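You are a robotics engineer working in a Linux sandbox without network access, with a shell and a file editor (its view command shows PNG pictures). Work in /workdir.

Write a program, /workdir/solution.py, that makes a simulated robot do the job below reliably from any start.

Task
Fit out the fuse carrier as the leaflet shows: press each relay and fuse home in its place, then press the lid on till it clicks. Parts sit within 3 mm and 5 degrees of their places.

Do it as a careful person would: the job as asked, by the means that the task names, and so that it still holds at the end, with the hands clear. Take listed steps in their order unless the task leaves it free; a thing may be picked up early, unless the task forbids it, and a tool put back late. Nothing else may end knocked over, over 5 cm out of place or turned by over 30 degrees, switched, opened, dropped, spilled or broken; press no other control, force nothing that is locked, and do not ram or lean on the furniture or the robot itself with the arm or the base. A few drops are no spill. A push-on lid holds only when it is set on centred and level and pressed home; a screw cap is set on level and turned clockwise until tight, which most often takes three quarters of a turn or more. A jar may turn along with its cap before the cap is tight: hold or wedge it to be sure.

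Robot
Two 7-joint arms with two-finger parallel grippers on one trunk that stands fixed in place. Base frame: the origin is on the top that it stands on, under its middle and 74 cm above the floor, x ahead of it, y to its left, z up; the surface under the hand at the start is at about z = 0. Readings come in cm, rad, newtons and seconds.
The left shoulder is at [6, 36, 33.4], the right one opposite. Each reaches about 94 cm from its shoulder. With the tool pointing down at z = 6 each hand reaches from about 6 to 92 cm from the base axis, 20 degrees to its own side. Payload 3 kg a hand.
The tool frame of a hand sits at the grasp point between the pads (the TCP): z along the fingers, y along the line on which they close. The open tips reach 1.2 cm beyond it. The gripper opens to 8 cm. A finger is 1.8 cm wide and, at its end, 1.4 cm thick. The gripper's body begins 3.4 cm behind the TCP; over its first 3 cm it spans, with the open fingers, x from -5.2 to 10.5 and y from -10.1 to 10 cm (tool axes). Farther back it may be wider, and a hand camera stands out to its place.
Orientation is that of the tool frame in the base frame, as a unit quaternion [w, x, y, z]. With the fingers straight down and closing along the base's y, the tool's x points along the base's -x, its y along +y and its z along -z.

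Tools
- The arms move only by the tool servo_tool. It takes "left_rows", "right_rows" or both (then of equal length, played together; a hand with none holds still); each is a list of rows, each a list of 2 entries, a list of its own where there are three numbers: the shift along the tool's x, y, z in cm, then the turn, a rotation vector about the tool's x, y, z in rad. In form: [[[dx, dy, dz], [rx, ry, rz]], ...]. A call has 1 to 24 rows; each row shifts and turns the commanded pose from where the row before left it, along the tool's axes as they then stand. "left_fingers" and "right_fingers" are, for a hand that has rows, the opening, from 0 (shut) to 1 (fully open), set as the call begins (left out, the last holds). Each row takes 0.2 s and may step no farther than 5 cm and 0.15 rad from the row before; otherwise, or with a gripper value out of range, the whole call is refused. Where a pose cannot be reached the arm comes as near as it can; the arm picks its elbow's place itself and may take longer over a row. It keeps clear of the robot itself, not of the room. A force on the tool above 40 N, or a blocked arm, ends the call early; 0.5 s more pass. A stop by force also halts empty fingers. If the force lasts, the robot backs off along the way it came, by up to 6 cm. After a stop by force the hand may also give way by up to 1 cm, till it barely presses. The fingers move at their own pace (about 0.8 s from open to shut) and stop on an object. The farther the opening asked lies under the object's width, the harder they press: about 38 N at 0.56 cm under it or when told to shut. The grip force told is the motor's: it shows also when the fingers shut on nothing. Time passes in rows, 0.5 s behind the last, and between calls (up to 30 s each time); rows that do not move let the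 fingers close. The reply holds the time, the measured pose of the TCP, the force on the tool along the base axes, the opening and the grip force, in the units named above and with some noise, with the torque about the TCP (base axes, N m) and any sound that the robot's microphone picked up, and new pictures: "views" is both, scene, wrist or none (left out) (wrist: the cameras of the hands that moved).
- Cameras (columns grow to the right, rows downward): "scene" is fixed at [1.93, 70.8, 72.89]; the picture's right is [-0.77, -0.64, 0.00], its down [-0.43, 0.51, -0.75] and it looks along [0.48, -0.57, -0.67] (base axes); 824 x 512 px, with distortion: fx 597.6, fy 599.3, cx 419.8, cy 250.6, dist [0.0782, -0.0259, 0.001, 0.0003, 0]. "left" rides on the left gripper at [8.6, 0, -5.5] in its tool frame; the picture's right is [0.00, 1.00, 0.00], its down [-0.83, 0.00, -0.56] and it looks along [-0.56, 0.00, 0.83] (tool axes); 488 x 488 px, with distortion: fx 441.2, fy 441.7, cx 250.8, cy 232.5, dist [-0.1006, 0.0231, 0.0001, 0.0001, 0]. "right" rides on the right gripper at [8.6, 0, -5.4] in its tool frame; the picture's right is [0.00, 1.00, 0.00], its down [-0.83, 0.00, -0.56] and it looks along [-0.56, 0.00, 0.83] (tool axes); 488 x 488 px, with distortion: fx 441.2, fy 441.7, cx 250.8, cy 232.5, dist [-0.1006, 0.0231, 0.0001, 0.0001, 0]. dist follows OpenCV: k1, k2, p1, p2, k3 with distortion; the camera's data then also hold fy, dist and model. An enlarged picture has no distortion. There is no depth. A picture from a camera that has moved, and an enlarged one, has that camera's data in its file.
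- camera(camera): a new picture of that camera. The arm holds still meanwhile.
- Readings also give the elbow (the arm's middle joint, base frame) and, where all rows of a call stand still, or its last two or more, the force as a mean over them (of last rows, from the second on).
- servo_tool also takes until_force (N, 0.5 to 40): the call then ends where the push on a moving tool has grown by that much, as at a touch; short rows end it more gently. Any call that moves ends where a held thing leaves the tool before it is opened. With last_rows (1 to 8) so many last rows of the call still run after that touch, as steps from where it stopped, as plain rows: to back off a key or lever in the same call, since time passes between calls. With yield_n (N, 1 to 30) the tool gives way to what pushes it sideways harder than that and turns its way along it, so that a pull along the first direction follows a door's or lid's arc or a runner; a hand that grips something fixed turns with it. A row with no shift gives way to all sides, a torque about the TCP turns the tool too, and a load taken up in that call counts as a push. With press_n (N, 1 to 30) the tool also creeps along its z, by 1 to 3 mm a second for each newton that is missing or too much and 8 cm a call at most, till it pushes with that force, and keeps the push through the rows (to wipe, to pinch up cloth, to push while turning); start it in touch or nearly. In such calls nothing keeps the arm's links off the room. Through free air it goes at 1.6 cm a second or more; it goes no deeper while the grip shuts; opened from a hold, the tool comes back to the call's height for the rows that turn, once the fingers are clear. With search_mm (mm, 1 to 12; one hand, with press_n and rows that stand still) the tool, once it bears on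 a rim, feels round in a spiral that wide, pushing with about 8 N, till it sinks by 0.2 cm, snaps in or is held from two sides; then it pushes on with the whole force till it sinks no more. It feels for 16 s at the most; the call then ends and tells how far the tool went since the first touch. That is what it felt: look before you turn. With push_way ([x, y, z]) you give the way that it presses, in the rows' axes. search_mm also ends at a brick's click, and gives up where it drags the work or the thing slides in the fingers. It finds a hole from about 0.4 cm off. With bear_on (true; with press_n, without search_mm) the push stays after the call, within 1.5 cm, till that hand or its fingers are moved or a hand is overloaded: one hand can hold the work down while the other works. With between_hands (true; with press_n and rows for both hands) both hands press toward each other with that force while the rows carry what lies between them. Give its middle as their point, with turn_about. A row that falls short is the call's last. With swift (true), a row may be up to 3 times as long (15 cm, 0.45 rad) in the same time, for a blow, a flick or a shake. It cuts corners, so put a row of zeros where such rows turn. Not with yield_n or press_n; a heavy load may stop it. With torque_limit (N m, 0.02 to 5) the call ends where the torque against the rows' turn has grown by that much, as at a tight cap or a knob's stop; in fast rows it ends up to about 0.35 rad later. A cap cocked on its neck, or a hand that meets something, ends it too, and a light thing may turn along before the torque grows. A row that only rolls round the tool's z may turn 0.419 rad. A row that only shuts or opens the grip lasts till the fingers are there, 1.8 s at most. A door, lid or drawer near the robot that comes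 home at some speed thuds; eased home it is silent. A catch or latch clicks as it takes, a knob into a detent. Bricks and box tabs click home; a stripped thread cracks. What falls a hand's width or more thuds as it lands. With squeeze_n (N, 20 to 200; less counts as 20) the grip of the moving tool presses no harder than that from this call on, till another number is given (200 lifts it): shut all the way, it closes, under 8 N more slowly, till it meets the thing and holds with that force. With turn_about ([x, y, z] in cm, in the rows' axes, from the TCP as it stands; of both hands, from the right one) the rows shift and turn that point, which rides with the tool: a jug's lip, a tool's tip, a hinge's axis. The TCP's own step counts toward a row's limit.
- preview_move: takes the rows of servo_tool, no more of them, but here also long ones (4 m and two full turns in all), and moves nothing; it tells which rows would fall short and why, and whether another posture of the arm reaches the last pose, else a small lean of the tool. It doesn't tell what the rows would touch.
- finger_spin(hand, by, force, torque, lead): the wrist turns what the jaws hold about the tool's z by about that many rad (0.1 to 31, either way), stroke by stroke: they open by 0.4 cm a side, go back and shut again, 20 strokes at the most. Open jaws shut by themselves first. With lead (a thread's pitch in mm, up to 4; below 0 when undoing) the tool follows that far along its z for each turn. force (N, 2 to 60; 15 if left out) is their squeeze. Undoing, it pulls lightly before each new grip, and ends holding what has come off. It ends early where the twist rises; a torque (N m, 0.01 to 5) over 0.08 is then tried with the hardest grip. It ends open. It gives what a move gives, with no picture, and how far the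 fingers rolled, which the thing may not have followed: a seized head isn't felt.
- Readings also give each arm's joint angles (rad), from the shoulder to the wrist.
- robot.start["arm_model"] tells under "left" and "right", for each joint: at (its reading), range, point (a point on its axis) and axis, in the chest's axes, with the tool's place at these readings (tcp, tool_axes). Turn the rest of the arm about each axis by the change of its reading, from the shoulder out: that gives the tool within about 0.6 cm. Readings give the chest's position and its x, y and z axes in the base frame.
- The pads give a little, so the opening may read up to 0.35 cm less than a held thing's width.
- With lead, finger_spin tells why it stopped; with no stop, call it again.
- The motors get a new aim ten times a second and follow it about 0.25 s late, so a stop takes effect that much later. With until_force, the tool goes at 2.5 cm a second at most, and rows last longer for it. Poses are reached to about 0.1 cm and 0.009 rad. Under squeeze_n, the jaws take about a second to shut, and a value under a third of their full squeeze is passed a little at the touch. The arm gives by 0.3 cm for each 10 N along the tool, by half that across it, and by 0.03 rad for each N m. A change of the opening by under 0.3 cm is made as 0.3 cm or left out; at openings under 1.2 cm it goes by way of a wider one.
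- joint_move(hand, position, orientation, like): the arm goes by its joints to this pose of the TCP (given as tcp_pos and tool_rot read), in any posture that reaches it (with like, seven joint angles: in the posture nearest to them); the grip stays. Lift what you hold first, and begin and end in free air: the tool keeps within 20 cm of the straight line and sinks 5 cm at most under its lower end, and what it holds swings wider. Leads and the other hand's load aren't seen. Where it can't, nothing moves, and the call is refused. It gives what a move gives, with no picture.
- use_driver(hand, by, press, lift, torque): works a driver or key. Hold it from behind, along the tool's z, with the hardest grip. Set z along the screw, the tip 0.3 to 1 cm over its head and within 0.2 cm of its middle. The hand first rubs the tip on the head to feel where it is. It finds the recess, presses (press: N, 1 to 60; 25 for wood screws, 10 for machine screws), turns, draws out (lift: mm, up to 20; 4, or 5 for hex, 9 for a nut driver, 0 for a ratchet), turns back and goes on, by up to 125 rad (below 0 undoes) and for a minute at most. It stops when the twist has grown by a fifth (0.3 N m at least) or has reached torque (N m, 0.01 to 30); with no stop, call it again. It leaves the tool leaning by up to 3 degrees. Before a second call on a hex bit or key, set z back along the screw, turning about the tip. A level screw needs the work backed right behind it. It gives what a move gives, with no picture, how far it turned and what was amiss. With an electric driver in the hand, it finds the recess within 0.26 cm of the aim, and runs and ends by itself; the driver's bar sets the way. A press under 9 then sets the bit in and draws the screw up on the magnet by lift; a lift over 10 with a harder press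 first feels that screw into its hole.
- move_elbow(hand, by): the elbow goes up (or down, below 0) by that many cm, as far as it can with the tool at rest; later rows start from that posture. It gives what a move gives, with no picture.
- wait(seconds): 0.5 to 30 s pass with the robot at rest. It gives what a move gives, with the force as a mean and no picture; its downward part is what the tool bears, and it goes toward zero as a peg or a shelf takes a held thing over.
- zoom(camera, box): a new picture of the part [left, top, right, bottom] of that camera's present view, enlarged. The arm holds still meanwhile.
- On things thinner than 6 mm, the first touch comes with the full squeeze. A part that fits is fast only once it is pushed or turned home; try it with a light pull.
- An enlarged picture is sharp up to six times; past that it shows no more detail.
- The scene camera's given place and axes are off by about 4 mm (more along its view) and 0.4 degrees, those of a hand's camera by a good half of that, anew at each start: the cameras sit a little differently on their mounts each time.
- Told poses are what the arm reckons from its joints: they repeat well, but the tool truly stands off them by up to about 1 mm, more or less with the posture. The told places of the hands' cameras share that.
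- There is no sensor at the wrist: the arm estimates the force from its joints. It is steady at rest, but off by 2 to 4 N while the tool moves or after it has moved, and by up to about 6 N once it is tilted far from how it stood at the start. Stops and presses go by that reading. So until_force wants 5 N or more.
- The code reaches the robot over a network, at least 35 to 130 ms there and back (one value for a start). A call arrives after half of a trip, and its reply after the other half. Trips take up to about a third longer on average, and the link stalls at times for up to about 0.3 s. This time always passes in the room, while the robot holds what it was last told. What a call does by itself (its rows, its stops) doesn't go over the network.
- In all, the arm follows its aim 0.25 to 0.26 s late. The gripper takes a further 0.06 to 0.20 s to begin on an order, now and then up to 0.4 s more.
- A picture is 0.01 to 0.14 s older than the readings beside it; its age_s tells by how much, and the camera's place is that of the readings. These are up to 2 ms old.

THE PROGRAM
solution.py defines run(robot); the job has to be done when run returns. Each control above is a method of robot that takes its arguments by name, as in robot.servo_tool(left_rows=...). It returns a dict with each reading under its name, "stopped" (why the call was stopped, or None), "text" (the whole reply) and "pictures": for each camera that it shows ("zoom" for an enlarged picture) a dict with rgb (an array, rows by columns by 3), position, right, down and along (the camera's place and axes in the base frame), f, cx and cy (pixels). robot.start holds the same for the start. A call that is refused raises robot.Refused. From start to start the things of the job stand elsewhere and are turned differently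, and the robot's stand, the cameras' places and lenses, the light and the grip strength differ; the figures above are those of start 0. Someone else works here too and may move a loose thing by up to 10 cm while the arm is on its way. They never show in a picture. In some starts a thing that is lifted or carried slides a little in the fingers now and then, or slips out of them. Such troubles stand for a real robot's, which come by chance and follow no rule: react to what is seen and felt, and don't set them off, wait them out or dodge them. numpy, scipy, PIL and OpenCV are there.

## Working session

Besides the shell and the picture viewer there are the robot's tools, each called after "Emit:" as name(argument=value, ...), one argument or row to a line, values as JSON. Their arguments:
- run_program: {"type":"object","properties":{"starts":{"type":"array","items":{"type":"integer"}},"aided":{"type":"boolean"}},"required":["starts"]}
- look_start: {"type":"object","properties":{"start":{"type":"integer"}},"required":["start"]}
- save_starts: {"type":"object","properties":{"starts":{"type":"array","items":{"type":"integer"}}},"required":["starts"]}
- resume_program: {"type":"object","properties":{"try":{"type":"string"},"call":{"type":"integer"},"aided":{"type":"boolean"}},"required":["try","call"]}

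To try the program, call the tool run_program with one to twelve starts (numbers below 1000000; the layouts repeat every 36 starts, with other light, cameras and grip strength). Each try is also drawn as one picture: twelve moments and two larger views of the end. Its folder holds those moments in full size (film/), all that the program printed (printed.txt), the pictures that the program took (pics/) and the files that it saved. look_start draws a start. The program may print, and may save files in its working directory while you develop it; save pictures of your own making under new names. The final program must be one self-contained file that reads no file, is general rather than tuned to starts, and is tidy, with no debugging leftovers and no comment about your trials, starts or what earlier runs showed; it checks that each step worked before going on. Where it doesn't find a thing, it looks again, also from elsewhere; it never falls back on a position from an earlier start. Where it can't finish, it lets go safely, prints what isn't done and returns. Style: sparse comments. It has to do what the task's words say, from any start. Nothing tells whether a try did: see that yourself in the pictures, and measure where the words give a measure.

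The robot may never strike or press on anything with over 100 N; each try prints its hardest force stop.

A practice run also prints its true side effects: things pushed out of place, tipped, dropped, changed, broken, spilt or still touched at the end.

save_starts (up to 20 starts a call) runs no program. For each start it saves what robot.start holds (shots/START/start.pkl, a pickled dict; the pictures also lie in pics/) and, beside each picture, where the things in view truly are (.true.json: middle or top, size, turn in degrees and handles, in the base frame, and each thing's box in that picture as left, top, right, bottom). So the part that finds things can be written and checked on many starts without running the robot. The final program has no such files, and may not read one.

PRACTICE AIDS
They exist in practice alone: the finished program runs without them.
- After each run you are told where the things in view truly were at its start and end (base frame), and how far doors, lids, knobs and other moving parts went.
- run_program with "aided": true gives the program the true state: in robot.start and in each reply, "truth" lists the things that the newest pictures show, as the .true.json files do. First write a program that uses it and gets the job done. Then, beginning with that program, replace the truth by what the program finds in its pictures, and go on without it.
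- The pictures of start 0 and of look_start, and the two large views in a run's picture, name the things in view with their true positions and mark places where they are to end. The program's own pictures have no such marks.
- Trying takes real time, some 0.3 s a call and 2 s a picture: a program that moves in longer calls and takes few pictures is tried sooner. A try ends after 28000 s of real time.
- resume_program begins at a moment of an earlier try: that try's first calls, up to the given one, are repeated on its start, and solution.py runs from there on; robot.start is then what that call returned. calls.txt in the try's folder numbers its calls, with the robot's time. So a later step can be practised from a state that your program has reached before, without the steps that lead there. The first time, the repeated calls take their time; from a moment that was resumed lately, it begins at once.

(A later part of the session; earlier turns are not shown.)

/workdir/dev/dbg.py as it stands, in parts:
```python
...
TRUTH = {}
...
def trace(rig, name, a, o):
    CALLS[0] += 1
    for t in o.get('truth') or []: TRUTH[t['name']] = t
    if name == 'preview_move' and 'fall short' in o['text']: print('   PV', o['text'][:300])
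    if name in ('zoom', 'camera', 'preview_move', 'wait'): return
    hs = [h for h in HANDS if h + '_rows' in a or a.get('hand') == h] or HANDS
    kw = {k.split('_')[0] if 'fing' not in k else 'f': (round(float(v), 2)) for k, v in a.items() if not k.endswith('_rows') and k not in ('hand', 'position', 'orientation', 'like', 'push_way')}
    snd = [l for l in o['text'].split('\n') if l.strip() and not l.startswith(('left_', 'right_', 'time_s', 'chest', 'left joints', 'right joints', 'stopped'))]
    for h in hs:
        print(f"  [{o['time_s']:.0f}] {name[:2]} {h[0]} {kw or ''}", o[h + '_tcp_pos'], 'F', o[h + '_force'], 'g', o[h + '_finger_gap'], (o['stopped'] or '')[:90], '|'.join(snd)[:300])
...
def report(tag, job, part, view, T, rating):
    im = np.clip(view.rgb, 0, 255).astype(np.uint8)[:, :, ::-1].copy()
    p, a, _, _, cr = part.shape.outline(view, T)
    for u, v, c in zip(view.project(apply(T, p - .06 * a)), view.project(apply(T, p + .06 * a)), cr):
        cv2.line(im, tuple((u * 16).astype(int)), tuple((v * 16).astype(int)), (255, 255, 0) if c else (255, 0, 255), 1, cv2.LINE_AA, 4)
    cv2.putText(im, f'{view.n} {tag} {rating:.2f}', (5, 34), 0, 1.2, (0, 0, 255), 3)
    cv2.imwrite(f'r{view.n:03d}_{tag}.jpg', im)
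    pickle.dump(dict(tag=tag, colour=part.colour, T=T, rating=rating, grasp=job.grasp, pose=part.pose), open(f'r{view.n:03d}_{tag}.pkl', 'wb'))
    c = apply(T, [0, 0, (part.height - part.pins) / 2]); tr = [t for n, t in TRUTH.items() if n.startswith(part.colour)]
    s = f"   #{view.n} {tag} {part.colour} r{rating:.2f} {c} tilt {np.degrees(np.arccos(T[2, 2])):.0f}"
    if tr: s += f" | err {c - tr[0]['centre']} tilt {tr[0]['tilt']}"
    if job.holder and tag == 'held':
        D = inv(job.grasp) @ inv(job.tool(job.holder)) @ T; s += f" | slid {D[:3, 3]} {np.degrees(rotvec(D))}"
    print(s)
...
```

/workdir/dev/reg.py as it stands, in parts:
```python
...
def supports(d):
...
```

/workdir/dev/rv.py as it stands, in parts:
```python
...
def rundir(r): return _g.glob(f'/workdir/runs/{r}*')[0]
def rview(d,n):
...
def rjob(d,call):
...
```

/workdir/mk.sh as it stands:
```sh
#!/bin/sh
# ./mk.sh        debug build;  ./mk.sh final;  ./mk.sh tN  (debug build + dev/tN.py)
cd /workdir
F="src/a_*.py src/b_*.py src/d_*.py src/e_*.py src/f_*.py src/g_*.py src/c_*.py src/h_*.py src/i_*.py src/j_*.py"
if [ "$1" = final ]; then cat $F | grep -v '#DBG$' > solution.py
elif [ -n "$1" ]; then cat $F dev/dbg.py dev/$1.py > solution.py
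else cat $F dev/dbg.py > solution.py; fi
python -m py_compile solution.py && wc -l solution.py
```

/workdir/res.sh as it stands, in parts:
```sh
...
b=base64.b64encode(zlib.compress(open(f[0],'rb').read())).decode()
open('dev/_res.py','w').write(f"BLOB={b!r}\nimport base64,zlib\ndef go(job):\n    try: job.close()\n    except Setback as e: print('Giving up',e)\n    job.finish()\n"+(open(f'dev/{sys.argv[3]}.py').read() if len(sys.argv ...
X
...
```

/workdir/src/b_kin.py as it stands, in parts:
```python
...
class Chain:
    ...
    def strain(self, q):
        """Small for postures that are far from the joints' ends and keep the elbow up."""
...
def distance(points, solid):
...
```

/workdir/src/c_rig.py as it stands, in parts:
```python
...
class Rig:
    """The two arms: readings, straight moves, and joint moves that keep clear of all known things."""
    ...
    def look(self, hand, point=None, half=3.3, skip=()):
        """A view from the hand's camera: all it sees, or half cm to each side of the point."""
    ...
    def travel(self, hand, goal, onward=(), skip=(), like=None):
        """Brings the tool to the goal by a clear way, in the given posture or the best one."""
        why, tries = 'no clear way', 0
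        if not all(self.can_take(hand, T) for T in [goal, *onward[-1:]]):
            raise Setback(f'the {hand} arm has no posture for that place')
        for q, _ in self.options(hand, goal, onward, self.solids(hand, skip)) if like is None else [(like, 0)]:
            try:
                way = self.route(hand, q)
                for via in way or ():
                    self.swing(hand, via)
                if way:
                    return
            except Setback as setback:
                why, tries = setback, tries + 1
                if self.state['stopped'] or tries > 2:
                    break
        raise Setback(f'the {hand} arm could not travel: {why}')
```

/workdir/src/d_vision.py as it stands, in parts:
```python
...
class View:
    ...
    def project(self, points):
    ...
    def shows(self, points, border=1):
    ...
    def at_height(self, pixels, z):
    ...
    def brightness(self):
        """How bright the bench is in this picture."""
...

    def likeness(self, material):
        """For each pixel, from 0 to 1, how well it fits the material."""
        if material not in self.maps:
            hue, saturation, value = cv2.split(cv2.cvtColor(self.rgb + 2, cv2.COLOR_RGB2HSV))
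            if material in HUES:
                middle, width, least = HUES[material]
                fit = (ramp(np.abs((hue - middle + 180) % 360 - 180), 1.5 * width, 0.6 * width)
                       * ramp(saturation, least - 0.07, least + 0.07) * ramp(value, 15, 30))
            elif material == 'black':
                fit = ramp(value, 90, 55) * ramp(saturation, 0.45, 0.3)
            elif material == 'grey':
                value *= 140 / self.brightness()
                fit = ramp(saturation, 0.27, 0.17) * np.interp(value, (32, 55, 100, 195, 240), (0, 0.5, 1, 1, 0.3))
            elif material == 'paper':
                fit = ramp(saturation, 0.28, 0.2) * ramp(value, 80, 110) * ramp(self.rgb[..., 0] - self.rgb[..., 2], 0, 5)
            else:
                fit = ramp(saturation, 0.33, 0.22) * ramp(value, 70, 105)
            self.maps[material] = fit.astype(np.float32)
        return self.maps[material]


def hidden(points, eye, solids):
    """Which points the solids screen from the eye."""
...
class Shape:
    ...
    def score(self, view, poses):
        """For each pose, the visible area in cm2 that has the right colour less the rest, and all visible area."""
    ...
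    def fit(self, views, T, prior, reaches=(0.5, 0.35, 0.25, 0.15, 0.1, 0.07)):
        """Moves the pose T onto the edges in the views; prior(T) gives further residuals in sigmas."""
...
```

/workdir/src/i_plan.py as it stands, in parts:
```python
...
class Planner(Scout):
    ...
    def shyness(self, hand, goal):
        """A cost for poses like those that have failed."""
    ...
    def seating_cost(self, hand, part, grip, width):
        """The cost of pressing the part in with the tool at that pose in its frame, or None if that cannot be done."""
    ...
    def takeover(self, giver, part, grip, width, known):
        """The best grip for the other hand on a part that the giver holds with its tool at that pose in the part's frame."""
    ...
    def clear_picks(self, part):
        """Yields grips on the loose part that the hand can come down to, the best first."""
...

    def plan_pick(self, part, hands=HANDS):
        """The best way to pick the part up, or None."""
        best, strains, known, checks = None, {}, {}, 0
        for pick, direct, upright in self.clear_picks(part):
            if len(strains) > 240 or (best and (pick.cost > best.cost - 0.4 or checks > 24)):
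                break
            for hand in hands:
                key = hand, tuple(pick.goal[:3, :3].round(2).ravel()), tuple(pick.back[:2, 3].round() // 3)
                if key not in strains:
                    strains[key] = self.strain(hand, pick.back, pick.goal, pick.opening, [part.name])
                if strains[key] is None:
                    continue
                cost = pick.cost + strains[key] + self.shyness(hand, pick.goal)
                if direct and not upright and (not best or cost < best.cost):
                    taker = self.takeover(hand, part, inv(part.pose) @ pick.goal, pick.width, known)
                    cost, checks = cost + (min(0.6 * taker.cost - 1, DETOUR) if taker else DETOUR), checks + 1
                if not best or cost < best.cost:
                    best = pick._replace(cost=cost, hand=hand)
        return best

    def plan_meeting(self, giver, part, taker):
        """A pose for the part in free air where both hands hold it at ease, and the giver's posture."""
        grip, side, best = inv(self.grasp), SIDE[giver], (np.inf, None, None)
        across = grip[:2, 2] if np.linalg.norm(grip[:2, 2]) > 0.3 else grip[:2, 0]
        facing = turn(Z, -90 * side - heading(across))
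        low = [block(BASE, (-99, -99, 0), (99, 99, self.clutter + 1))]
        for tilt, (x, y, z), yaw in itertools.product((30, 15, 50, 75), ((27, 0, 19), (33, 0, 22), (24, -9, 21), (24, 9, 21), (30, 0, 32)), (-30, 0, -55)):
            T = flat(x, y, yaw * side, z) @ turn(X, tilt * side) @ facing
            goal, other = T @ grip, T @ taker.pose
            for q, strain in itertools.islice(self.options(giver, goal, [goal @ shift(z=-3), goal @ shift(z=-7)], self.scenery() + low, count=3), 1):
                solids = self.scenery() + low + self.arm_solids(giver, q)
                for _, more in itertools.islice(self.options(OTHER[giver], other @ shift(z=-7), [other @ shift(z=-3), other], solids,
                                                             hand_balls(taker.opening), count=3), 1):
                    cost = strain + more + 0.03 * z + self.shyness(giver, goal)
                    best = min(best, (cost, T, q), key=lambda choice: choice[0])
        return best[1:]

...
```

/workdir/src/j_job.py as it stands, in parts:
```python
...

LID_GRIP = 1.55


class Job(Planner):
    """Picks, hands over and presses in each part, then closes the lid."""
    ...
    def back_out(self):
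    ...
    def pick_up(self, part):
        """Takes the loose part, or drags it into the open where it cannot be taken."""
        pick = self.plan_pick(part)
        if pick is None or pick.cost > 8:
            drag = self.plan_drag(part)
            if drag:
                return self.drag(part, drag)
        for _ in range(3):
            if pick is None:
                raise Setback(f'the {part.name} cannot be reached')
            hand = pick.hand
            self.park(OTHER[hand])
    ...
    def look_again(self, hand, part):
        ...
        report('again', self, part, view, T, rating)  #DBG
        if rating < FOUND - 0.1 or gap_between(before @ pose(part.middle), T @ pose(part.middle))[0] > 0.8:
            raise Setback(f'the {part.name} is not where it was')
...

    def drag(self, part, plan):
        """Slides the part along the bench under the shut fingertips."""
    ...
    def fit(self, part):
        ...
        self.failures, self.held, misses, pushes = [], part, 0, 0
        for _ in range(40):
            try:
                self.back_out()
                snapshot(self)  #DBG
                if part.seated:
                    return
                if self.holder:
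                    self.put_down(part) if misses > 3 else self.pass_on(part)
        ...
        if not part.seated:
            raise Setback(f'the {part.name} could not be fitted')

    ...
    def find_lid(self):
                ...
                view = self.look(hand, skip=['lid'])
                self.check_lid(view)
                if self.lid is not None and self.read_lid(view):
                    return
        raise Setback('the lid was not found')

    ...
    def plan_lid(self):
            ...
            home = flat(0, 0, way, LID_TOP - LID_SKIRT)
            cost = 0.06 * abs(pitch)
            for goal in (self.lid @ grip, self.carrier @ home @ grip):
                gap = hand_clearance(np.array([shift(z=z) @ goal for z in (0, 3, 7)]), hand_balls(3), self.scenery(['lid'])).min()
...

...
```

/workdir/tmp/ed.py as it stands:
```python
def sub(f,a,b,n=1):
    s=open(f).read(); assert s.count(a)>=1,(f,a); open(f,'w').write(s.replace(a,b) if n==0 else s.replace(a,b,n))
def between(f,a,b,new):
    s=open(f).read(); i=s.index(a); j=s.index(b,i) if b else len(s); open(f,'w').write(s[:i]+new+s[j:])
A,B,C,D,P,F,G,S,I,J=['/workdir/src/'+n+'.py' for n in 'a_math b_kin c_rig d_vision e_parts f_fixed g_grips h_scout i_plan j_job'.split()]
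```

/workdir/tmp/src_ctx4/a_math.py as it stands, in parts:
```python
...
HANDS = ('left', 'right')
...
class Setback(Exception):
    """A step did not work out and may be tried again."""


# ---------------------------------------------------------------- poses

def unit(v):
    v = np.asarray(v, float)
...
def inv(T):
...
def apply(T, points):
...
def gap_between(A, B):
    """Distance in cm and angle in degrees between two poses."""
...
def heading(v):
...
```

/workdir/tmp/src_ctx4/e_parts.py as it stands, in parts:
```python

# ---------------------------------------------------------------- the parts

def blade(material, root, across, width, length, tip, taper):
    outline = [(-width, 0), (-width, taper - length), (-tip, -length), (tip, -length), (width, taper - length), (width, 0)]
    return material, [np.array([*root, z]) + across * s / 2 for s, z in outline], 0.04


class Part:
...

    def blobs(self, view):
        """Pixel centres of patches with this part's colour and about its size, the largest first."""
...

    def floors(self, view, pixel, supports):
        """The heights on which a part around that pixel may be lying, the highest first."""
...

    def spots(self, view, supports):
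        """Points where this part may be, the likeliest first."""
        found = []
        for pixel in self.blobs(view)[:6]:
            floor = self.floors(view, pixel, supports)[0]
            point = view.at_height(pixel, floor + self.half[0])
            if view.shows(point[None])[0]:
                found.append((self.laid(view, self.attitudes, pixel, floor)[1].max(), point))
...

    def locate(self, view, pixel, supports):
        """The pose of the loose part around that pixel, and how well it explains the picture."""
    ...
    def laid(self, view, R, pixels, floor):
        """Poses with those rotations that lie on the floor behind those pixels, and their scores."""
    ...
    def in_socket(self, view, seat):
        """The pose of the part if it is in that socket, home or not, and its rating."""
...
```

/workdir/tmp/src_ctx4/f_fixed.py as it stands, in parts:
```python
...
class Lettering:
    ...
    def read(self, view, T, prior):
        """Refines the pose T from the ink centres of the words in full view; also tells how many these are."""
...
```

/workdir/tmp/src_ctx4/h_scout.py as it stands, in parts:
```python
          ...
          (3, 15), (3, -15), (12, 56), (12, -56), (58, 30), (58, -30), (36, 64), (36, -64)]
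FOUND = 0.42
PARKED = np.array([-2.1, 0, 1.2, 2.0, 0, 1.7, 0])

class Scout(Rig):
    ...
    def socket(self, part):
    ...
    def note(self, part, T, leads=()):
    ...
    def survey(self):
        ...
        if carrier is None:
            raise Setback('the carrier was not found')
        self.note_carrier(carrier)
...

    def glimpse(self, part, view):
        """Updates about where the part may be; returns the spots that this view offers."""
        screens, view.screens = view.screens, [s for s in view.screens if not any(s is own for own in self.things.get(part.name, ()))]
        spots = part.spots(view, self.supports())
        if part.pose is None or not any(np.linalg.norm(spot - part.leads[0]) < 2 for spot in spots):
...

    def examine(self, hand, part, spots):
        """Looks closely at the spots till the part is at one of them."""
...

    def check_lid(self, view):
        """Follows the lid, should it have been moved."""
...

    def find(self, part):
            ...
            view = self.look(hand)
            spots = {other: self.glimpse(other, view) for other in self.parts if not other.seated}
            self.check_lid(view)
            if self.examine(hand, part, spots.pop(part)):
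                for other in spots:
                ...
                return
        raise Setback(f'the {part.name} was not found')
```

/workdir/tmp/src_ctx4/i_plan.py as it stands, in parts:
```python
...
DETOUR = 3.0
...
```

```bash
cd /workdir && python - <<'X'
exec(open('tmp/ed.py').read())
between(I,"    def plan_pick(self, part, hands=HANDS):","    def plan_meeting(",'''    def plan_pick(self, part, hands=HANDS):
        """The best way to pick the part up, or None."""
        best, strains, seatings, known, checks = None, {}, {}, {}, 0
        for pick, direct, upright in self.clear_picks(part):
            if len(strains) > 240 or (best and (pick.cost > best.cost - 0.4 or checks > 24)):
                break
            for hand in hands:
                key = hand, tuple(pick.goal[:3, :3].round(2).ravel()), tuple(pick.back[:2, 3].round() // 3)
                if key not in strains:
                    strains[key] = self.strain(hand, pick.back, pick.goal, pick.opening, [part.name])
                if strains[key] is None:
                    continue
                cost, grip = pick.cost + strains[key] + self.shyness(hand, pick.goal), inv(part.pose) @ pick.goal
                if upright:
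                    key += (round(grip[2, 3], 1),)
                    if key not in seatings:
                        seatings[key] = self.seating_cost(hand, part, grip, pick.width)
                    cost += 2 * DETOUR if seatings[key] is None else seatings[key] - 1
                elif direct and (not best or cost < best.cost):
                    taker = self.takeover(hand, part, grip, pick.width, known)
                    cost, checks = cost + (min(0.6 * taker.cost - 1, DETOUR) if taker else DETOUR), checks + 1
                if not best or cost < best.cost:
                    best = pick._replace(cost=cost, hand=hand)
        return best

''')
sub(J,'''            if drag:
                return self.drag(part, drag)''','''            if drag and (pick is None or drag.cost + 3 < pick.cost):
                return self.drag(part, drag)''')
sub(J,"            cost = 0.06 * abs(pitch)\n","            cost = 0.06 * abs(pitch) + 0.005 * gap_between(self.lid, self.carrier @ home)[1]\n")
# vision
between(P,"    def blobs(self, view):","    def floors(",'''    def blobs(self, view, keen=False):
        """Pixel centres of patches with this part's colour and about its size; if keen, also of any unknown thing of its size."""
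        mask = view.likeness(self.colour) > 0.5
        if self.colour == 'grey':
            mask &= np.abs(view.rgb.max(2) / view.brightness() - 1.13) < 0.33
        found = view.patches(mask, 0.9 if self.colour in ('grey', 'yellow') else 0.35, 1.2)
        if keen and self.kind == 'relay':
            found += [pixel for pixel in view.patches(view.strange(), 1.2, 3.5)
                      if all(np.linalg.norm(pixel - old) > 0.5 * view.scale(view.at_height(pixel, 1.5)) for old in found)]
        return found

''')
sub(P,'''    def spots(self, view, supports):
        """Points where this part may be, the likeliest first."""
        found = []
        for pixel in self.blobs(view)[:6]:
            floor = self.floors(view, pixel, supports)[0]
            point = view.at_height(pixel, floor + self.half[0])
            if view.shows(point[None])[0]:''','''    def spots(self, view, supports, keen=False):
        """Points on the bench where this part may be, the likeliest first."""
        found = []
        for pixel in self.blobs(view, keen)[:14]:
            floor = self.floors(view, pixel, supports)[0]
            point = view.at_height(pixel, floor + self.half[0])
            if point[0] > BENCH_BACK and view.shows(point[None])[0]:''')
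sub(P,"# ---------------------------------------------------------------- the parts\n\n","# ---------------------------------------------------------------- the parts\n\nBENCH_BACK = -6.5\n\n\n")
sub(D,'''    def likeness(self, material):''','''    def strange(self):
        """Which pixels show neither the bench nor a known thing."""
        pixels = np.stack(np.meshgrid(*(np.arange(1, n, 3) for n in self.size)), -1)
        free = ~hidden(self.at_height(pixels, 0.1), self.eye, self.screens)
        return (self.likeness('wood') < 0.3) & (cv2.resize(free.astype(np.uint8), self.rgb.shape[1::-1]) > 0)

    def patches(self, mask, width, area):
        """Centres of the mask's patches that are at least that wide and large (in cm) and no larger than a relay, the largest first."""
        scale = self.scale(self.at_height(self.size / 2, 1.5))
        mask = cv2.morphologyEx(mask.astype(np.uint8), cv2.MORPH_CLOSE, np.ones((1 + 2 * int(scale * 0.1),) * 2))
        mask = cv2.morphologyEx(mask, cv2.MORPH_OPEN, cv2.getStructuringElement(cv2.MORPH_ELLIPSE, (max(3, int(scale * width) | 1),) * 2))
        _, _, stats, centres = cv2.connectedComponentsWithStats(mask)
        areas = [stat[4] / self.scale(self.at_height(centre, 1.5)) ** 2 for stat, centre in zip(stats[1:], centres[1:])]
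        return [centres[1 + i] for i in np.argsort(areas)[::-1] if area < areas[i] < 24]

    def likeness(self, material):''')
sub(S,"def glimpse(self, part, view):","def glimpse(self, part, view, keen=False):")
sub(S,"spots = part.spots(view, self.supports())","spots = part.spots(view, self.supports(), keen)")
between(S,"    def examine(self, hand, part, spots):","    def check_lid(",'''    def examine(self, hand, part, spots, bar=SURE, keen=False):
        """Looks closely at the spots till the part is at one of them with a rating above the bar."""
        for spot in spots[:3]:
            view = self.look(hand, spot, 3.6, skip=[part.name])
            pixels = sorted(part.blobs(view, keen), key=lambda p: np.linalg.norm(p - view.project(spot)))
            fits = [part.locate(view, pixel, self.supports()) for pixel in pixels[:1 + keen]]
            if np.linalg.norm(spot - apply(self.socket(part), part.middle)) < 3:
                fits.append(part.in_socket(view, self.socket(part)))
            fits = [fit for fit in fits if min(distance(apply(fit[0], part.middle), solid) for solid in self.fixtures) > 0]
            T, rating = max(fits, key=lambda fit: fit[1], default=(None, 0))
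            T is None or report('examine', self, part, view, T, rating)  #DBG
            if rating > bar:
                self.note(part, T)
                part.view = view
                return True
            if part.pose is None:
                rest = [lead for lead in part.leads if np.linalg.norm(lead - spot) > 2]
                self.note(part, None, rest + [spot] * bool(rating > LIKELY))
        return False

''')
sub(S,"FOUND = 0.42\n","SURE, LIKELY = 0.62, 0.42\n")
sub(J,"rating < FOUND - 0.1","rating < LIKELY - 0.1")
sub(S,'''            spots = {other: self.glimpse(other, view) for other in self.parts if not other.seated}
            self.check_lid(view)
            if self.examine(hand, part, spots.pop(part)):''','''            self.check_lid(view)
            spots = {other: self.glimpse(other, view, other is part and tries > 0) for other in self.parts if not other.seated}
            if self.examine(hand, part, spots.pop(part), SURE if tries < 3 else LIKELY, tries > 0):''')
sub(S,"        raise Setback(f'the {part.name} was not found')","        raise DeadEnd(f'the {part.name} was not found')")
sub(J,"        raise Setback('the lid was not found')","        raise DeadEnd('the lid was not found')")
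sub(A,'''    """A step did not work out and may be tried again."""
''','''    """A step did not work out and may be tried again."""


class DeadEnd(Exception):
    """The job cannot be finished."""
''')
sub(S,"            raise Setback('the carrier was not found')","            raise DeadEnd('the carrier was not found')")
sub(J,'''        for _ in range(40):
            try:
                self.back_out()
                snapshot(self)  #DBG
                if part.seated:
                    return
''','''        for _ in range(48):
            try:
                self.back_out()
                snapshot(self)  #DBG
                if part.seated or self.state['time_s'] > PATIENCE:
                    break
''')
sub(J,"            raise Setback(f'the {part.name} could not be fitted')","            raise DeadEnd(f'the {part.name} could not be fitted')")
sub(J,"LID_GRIP = 1.55\n","LID_GRIP = 1.55\nPATIENCE = 4000\n")
sub(J,'''    except Setback as setback:
        print(f'Giving up: {setback}')''','''    except (Setback, DeadEnd) as trouble:
        print(f'Giving up: {trouble}')''')
sub('res.sh',"except Setback as e","except (Setback, DeadEnd) as e")
open('dev/dbg.py','a').write('''
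PATIENCE = 2000
_call = Rig.call
def _capped(self, name, **a):
    if self.state['time_s'] > 2600: raise SystemError('dev cap')
    return _call(self, name, **a)
Rig.call = _capped
_fit = Job.fit
def _fit2(self, part):
    self._t0 = self.state['time_s']; return _fit(self, part)
Job.fit = _fit2
_snap = snapshot
def snapshot(job):
    _snap(job); job._n = getattr(job, '_n', [])[-12:] + [job.state['time_s']]
    if len(job._n) > 12 and job._n[-1] - job._n[0] < 60: raise DeadEnd('dev: spinning')
''')
sub('dev/dbg.py',"grasp=job.grasp, pose=part.pose)","grasp=job.grasp, pose=part.pose, truth=[t for n, t in TRUTH.items() if n.startswith(part.colour)])")
sub('dev/dbg.py',"    if name == 'preview_move' and 'fall short' in o['text']: print('   PV', o['text'][:300])","    if name == 'preview_move' and 'fall short' in o['text'] and ('no clear' in o['text'] or sum(len(v) for v in a.values()) > 1): print('   PV', o['text'][:300])")
sub('dev/dbg.py',"'chest', 'left joints'","'stops so far', 'chest', 'left joints'")
X
cat > tmp/r4.py <<'X'
exec(open('/workdir/dev/rv.py').read())
d=rundir('023_start5'); j=rjob(d,50); p=j.parts[0]
for n in (12,13,14,15,16,19):
    v=rview(d,n); v.screens=[s for s in v.screens if not (abs(s[1][0]-2.2)<.01 and np.linalg.norm(inv(s[0])[:2,3]-[39,6])<4)]
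    t=time.process_time(); print(n,p.spots(v,j.supports()),p.spots(v,j.supports(),True),round(time.process_time()-t,1))
    for px in p.blobs(v,True):
        if np.linalg.norm(v.at_height(px,1.4)[:2]-[38.3,3.7])<3:
            T,r=p.locate(v,px,j.supports()); print('    ',apply(T,[0,0,.75]),round(r,2),round(np.degrees(np.arccos(T[2,2]))),heading(T[:3,0]))
X
python tmp/r4.py
```

```text
12 [] [] 0.2
     [38.26  3.69  1.81] 0.54 180 19.30952054414876
     [38.27  3.69  1.82] 0.59 180 -160.84196152306606
13 [] [] 0.2
     [38.22  3.71  1.86] 0.54 180 -160.71095898522935
     [38.22  3.71  1.86] 0.54 180 -160.70609017556478
14 [] [] 0.0
15 [] [] 0.2
     [38.22  3.73  1.84] 0.36 180 -160.55356160485945
16 [] [] 0.2
19 [] [] 0.1
```

```bash
cd /workdir && cat >> tmp/r4.py <<'X'
            pt=v.at_height(px,1.4); fl=p.floors(v,px,j.supports()); print('       ',pt,fl,v.shows(pt[None]),p.laid(v,p.attitudes,px,fl[0])[1].max(),p.laid(v,p.attitudes,px,0)[1].max(),p.shape.score(v,T[None]))
X
python tmp/r4.py
```

```text
12 [] [] 0.2
     [38.26  3.69  1.81] 0.54 180 19.30952054414876
        [39.45  4.63  1.4 ] [0.0] [ True] -3.826317894730344 -3.826317894730344 (array([6.16]), array([11.34]))
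     [38.27  3.69  1.82] 0.59 180 -160.84196152306606
        [38.78  4.45  1.4 ] [0.0] [ True] -1.7202511156769078 -1.7202511156769078 (array([6.56]), array([11.38]))
13 [] [] 0.2
     [38.22  3.71  1.86] 0.54 180 -160.71095898522935
        [37.79  5.06  1.4 ] [0.0] [ True] -3.3546330067480996 -3.3546330067480996 (array([6.48]), array([10.53]))
     [38.22  3.71  1.86] 0.54 180 -160.70609017556478
        [37.87  4.46  1.4 ] [0.0] [ True] -0.3072964090922874 -0.3072964090922874 (array([6.48]), array([10.53]))
14 [] [] 0.0
15 [] [] 0.2
     [38.22  3.73  1.84] 0.36 180 -160.55356160485945
        [39.55  4.34  1.4 ] [0.0] [ True] -3.9230893368100404 -3.9230893368100404 (array([3.9]), array([11.5]))
16 [] [] 0.1
19 [] [] 0.1
```

```bash
cd /workdir && python - <<'X'
exec(open('tmp/ed.py').read())
between(P,"            if point[0] > BENCH_BACK and","    def locate(",'''            if point[0] > BENCH_BACK and view.shows(point[None])[0]:
                score = self.laid(view, self.attitudes, pixel, floor)[1].max()
                if keen and score < 0.5:
                    T, rating = self.locate(view, pixel, supports)
                    score, point = rating + 0.2, apply(T, self.middle)
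                if score > 0.5 and all(np.linalg.norm(point - old) > 1.5 for _, old in found):
                    found.append((score, point))
        return [point for _, point in sorted(found, key=lambda f: -f[0])]

''')
X
python tmp/r4.py | grep -v '^   '; ./res.sh 23 50 - start5
```

```text
12 [] [array([38.26,  3.69,  1.13])] 2.4
13 [] [array([38.22,  3.71,  1.18])] 2.3
14 [] [] 0.0
15 [] [array([38.22,  3.73,  1.16])] 1.3
16 [] [] 1.0
19 [] [] 0.6
['runs/023_start5/s0050.pkl']
2152 solution.py
```

```bash
cd /workdir && cat > dev/t30.py <<'X'
def go(job):
    job.things[job.held.name] = []
    job.fit(job.held)
X
./res.sh 23 50 t30 start5; sed -n 48,53p runs/023_start5/calls.txt | cut -c1-150
```

```text
['runs/023_start5/s0050.pkl']
2155 solution.py
48 65.7 s servo_tool
49 66.9 s servo_tool
50 68.0 s wait
51 68.3 s preview_move
52 69.9 s joint_move
53 70.0 s zoom
```

Emit:
resume_program(
  try="023_start5",
  call=50,
  aided=true,
)

```text
start 5: the program ran to its end; ended at 144 s after 63 calls; force stops 0; side effects: none; picture: runs/024_start5/film.png
truly, at the start (base frame, cm): green fan relay middle [27.8, 3.2, 1.9], turned 150.0 degrees; yellow fuel relay middle [41.6, 8.8, 1.4], turned -132.0 degrees; grey horn relay middle [33.7, 13.7, 1.4], turned -32.0 degrees; red maxi fuse middle [12.2, -14.9, 0.4], turned 173.0 degrees; blue maxi fuse middle [28.6, -21.3, 0.4], turned 40.0 degrees; orange maxi fuse middle [12.9, -25.5, 0.4], turned -114.0 degrees; fuse carrier lid middle [42.8, -33.7, 3.1], turned 163.0 degrees; leaflet middle [57.0, 1.9, 13.3], turned -85.0 degrees
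truly, at the end (base frame, cm): green fan relay middle [27.8, 3.2, 1.9], turned 150.0 degrees; yellow fuel relay middle [32.4, -7.0, 5.2], turned -90.0 degrees; grey horn relay middle [33.7, 13.7, 1.4], turned -32.0 degrees; red maxi fuse middle [12.2, -14.9, 0.4], turned 173.0 degrees; blue maxi fuse middle [28.6, -21.3, 0.4], turned 40.0 degrees; orange maxi fuse middle [12.9, -25.5, 0.4], turned -114.0 degrees; fuse carrier lid middle [42.8, -33.7, 3.1], turned 163.0 degrees; leaflet middle [57.0, 1.9, 13.3], turned -85.0 degrees
, -0.3] g 2.79  
-- call 69
   #18 held yellow r0.96 [38.19  3.65  8.66] tilt 180 | err [-0.11 -0.05 -0.14] tilt 180 | slid [-0.05 -0.04 -0.05] [0.08 0.14 0.24]
== hand_over yellow FUEL relay
   plan_meeting 0.3s 
  [95] jo l  [38.27, 3.74, 14.54] F [1.2, -0.5, -0.6] g 2.79  
  [97] jo l  [28.03, -5.87, 10.99] F [0.1, -0.6, -0.7] g 2.79  
  [99] jo l  [19.18, -16.87, 20.92] F [0.7, -2.0, 0.4] g 2.79  
   REFUSED joint_move it found no way there; nothing moved [-0.94  1.11  1.31  2.75  1.68  1.23 -3.32]
  [100] jo l  [21.22, -8.09, 22.67] F [0.7, -3.9, -1.4] g 2.79  
  [102] jo l  [29.95, -0.67, 32.52] F [1.5, -1.3, -2.6] g 2.79  
   #19 held yellow r0.55 [30.02 -0.56 32.53] tilt 51 | err [0.02 0.04 0.13] tilt 50 | slid [ 0.07 -0.02  0.04] [-0.04 -0.71  0.05]
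  [105] se r {'f': 0.51} [32.8, -69.73, 34.29] F [-1.7, -0.2, 1.3] g 4.03  
  [109] jo r  [47.56, -35.91, 36.73] F [-1.7, -1.0, 0.9] g 4.03  
  [112] jo r  [29.95, -7.1, 37.88] F [-1.1, -2.3, 2.7] g 4.03  
   #20 offer yellow r1.07 [29.97 -0.51 32.34] tilt 50 | err [-0.03  0.09 -0.06] tilt 50
  [114] se r  [30.01, -6.2, 37.15] F [-1.5, -2.5, 1.0] g 4.03  
  [117] se r {'until': 10.0} [29.95, -1.61, 33.22] F [-0.8, -2.2, 1.6] g 4.03  
  [118] se r {'f': 0.0} [29.96, -1.6, 33.25] F [-2.1, -1.3, 3.6] g 2.73  
  [119] se l {'f': 0.52} [29.95, -0.7, 32.5] F [1.5, -2.8, -2.1] g 4.2  
  [120] se l  [29.95, 4.7, 28.12] F [1.6, -1.6, -2.5] g 4.2  
-- call 92
   #21 held yellow r1.03 [30.02 -0.58 32.31] tilt 49 | err [ 0.02  0.02 -0.09] tilt 50 | slid [-0.01 -0.06  0.03] [-1.42  0.23  0.03]
== insert yellow FUEL relay
  [127] jo l  [32.75, 69.78, 34.32] F [1.1, -2.7, 1.3] g 4.2  
  [131] jo r  [32.19, -6.9, 11.32] F [-0.8, -1.0, 3.1] g 2.73  
   #22 held yellow r1.09 [32.15 -6.99  9.7 ] tilt 0 | err [-0.05 -0.09 -0.1 ] tilt 2 | slid [-0.04 -0.06 -0.25] [ 0.05  0.11 -0.07]
   carrier right 4 [29.91 -7.02  4.35] [-0.11  0.03  0.17]
  [134] se r  [32.32, -6.91, 11.01] F [-1.0, 0.2, 2.1] g 2.73  
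  [135] se r  [32.35, -6.92, 8.12] F [1.0, -0.2, 2.4] g 2.73  
  [138] se r {'press': 8.0} [32.38, -6.99, 7.42] F [-1.3, -2.5, 6.9] g 2.73  
  [140] se r {'press': 28.0} [32.4, -6.93, 6.69] F [-2.4, -4.4, 24.9] g 2.73  heard: snap
  [142] se r {'f': 0.39} [32.39, -6.93, 6.69] F [0.4, 0.0, 1.5] g 3.12  
  [143] se r  [32.33, -6.97, 10.74] F [-0.3, 0.5, 1.4] g 3.12  
  [144] se r  [32.4, -6.9, 11.48] F [-0.2, 0.1, 1.6] g 3.12  
   #24 seated yellow r1.12 [32.34 -7.04  5.12] tilt 1 | err [-0.06 -0.04 -0.08] tilt 0
-- call 112
```

```bash
cd /workdir && ./mk.sh && (nohup sh -c 'for i in $(seq 1 200); do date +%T; free -m | sed -n 2p; ps -eo rss,pcpu,args --sort=-rss | head -4 | cut -c1-80; sleep 60; done' > tmp/mem.txt 2>&1 &)
```

```text
2143 solution.py
```

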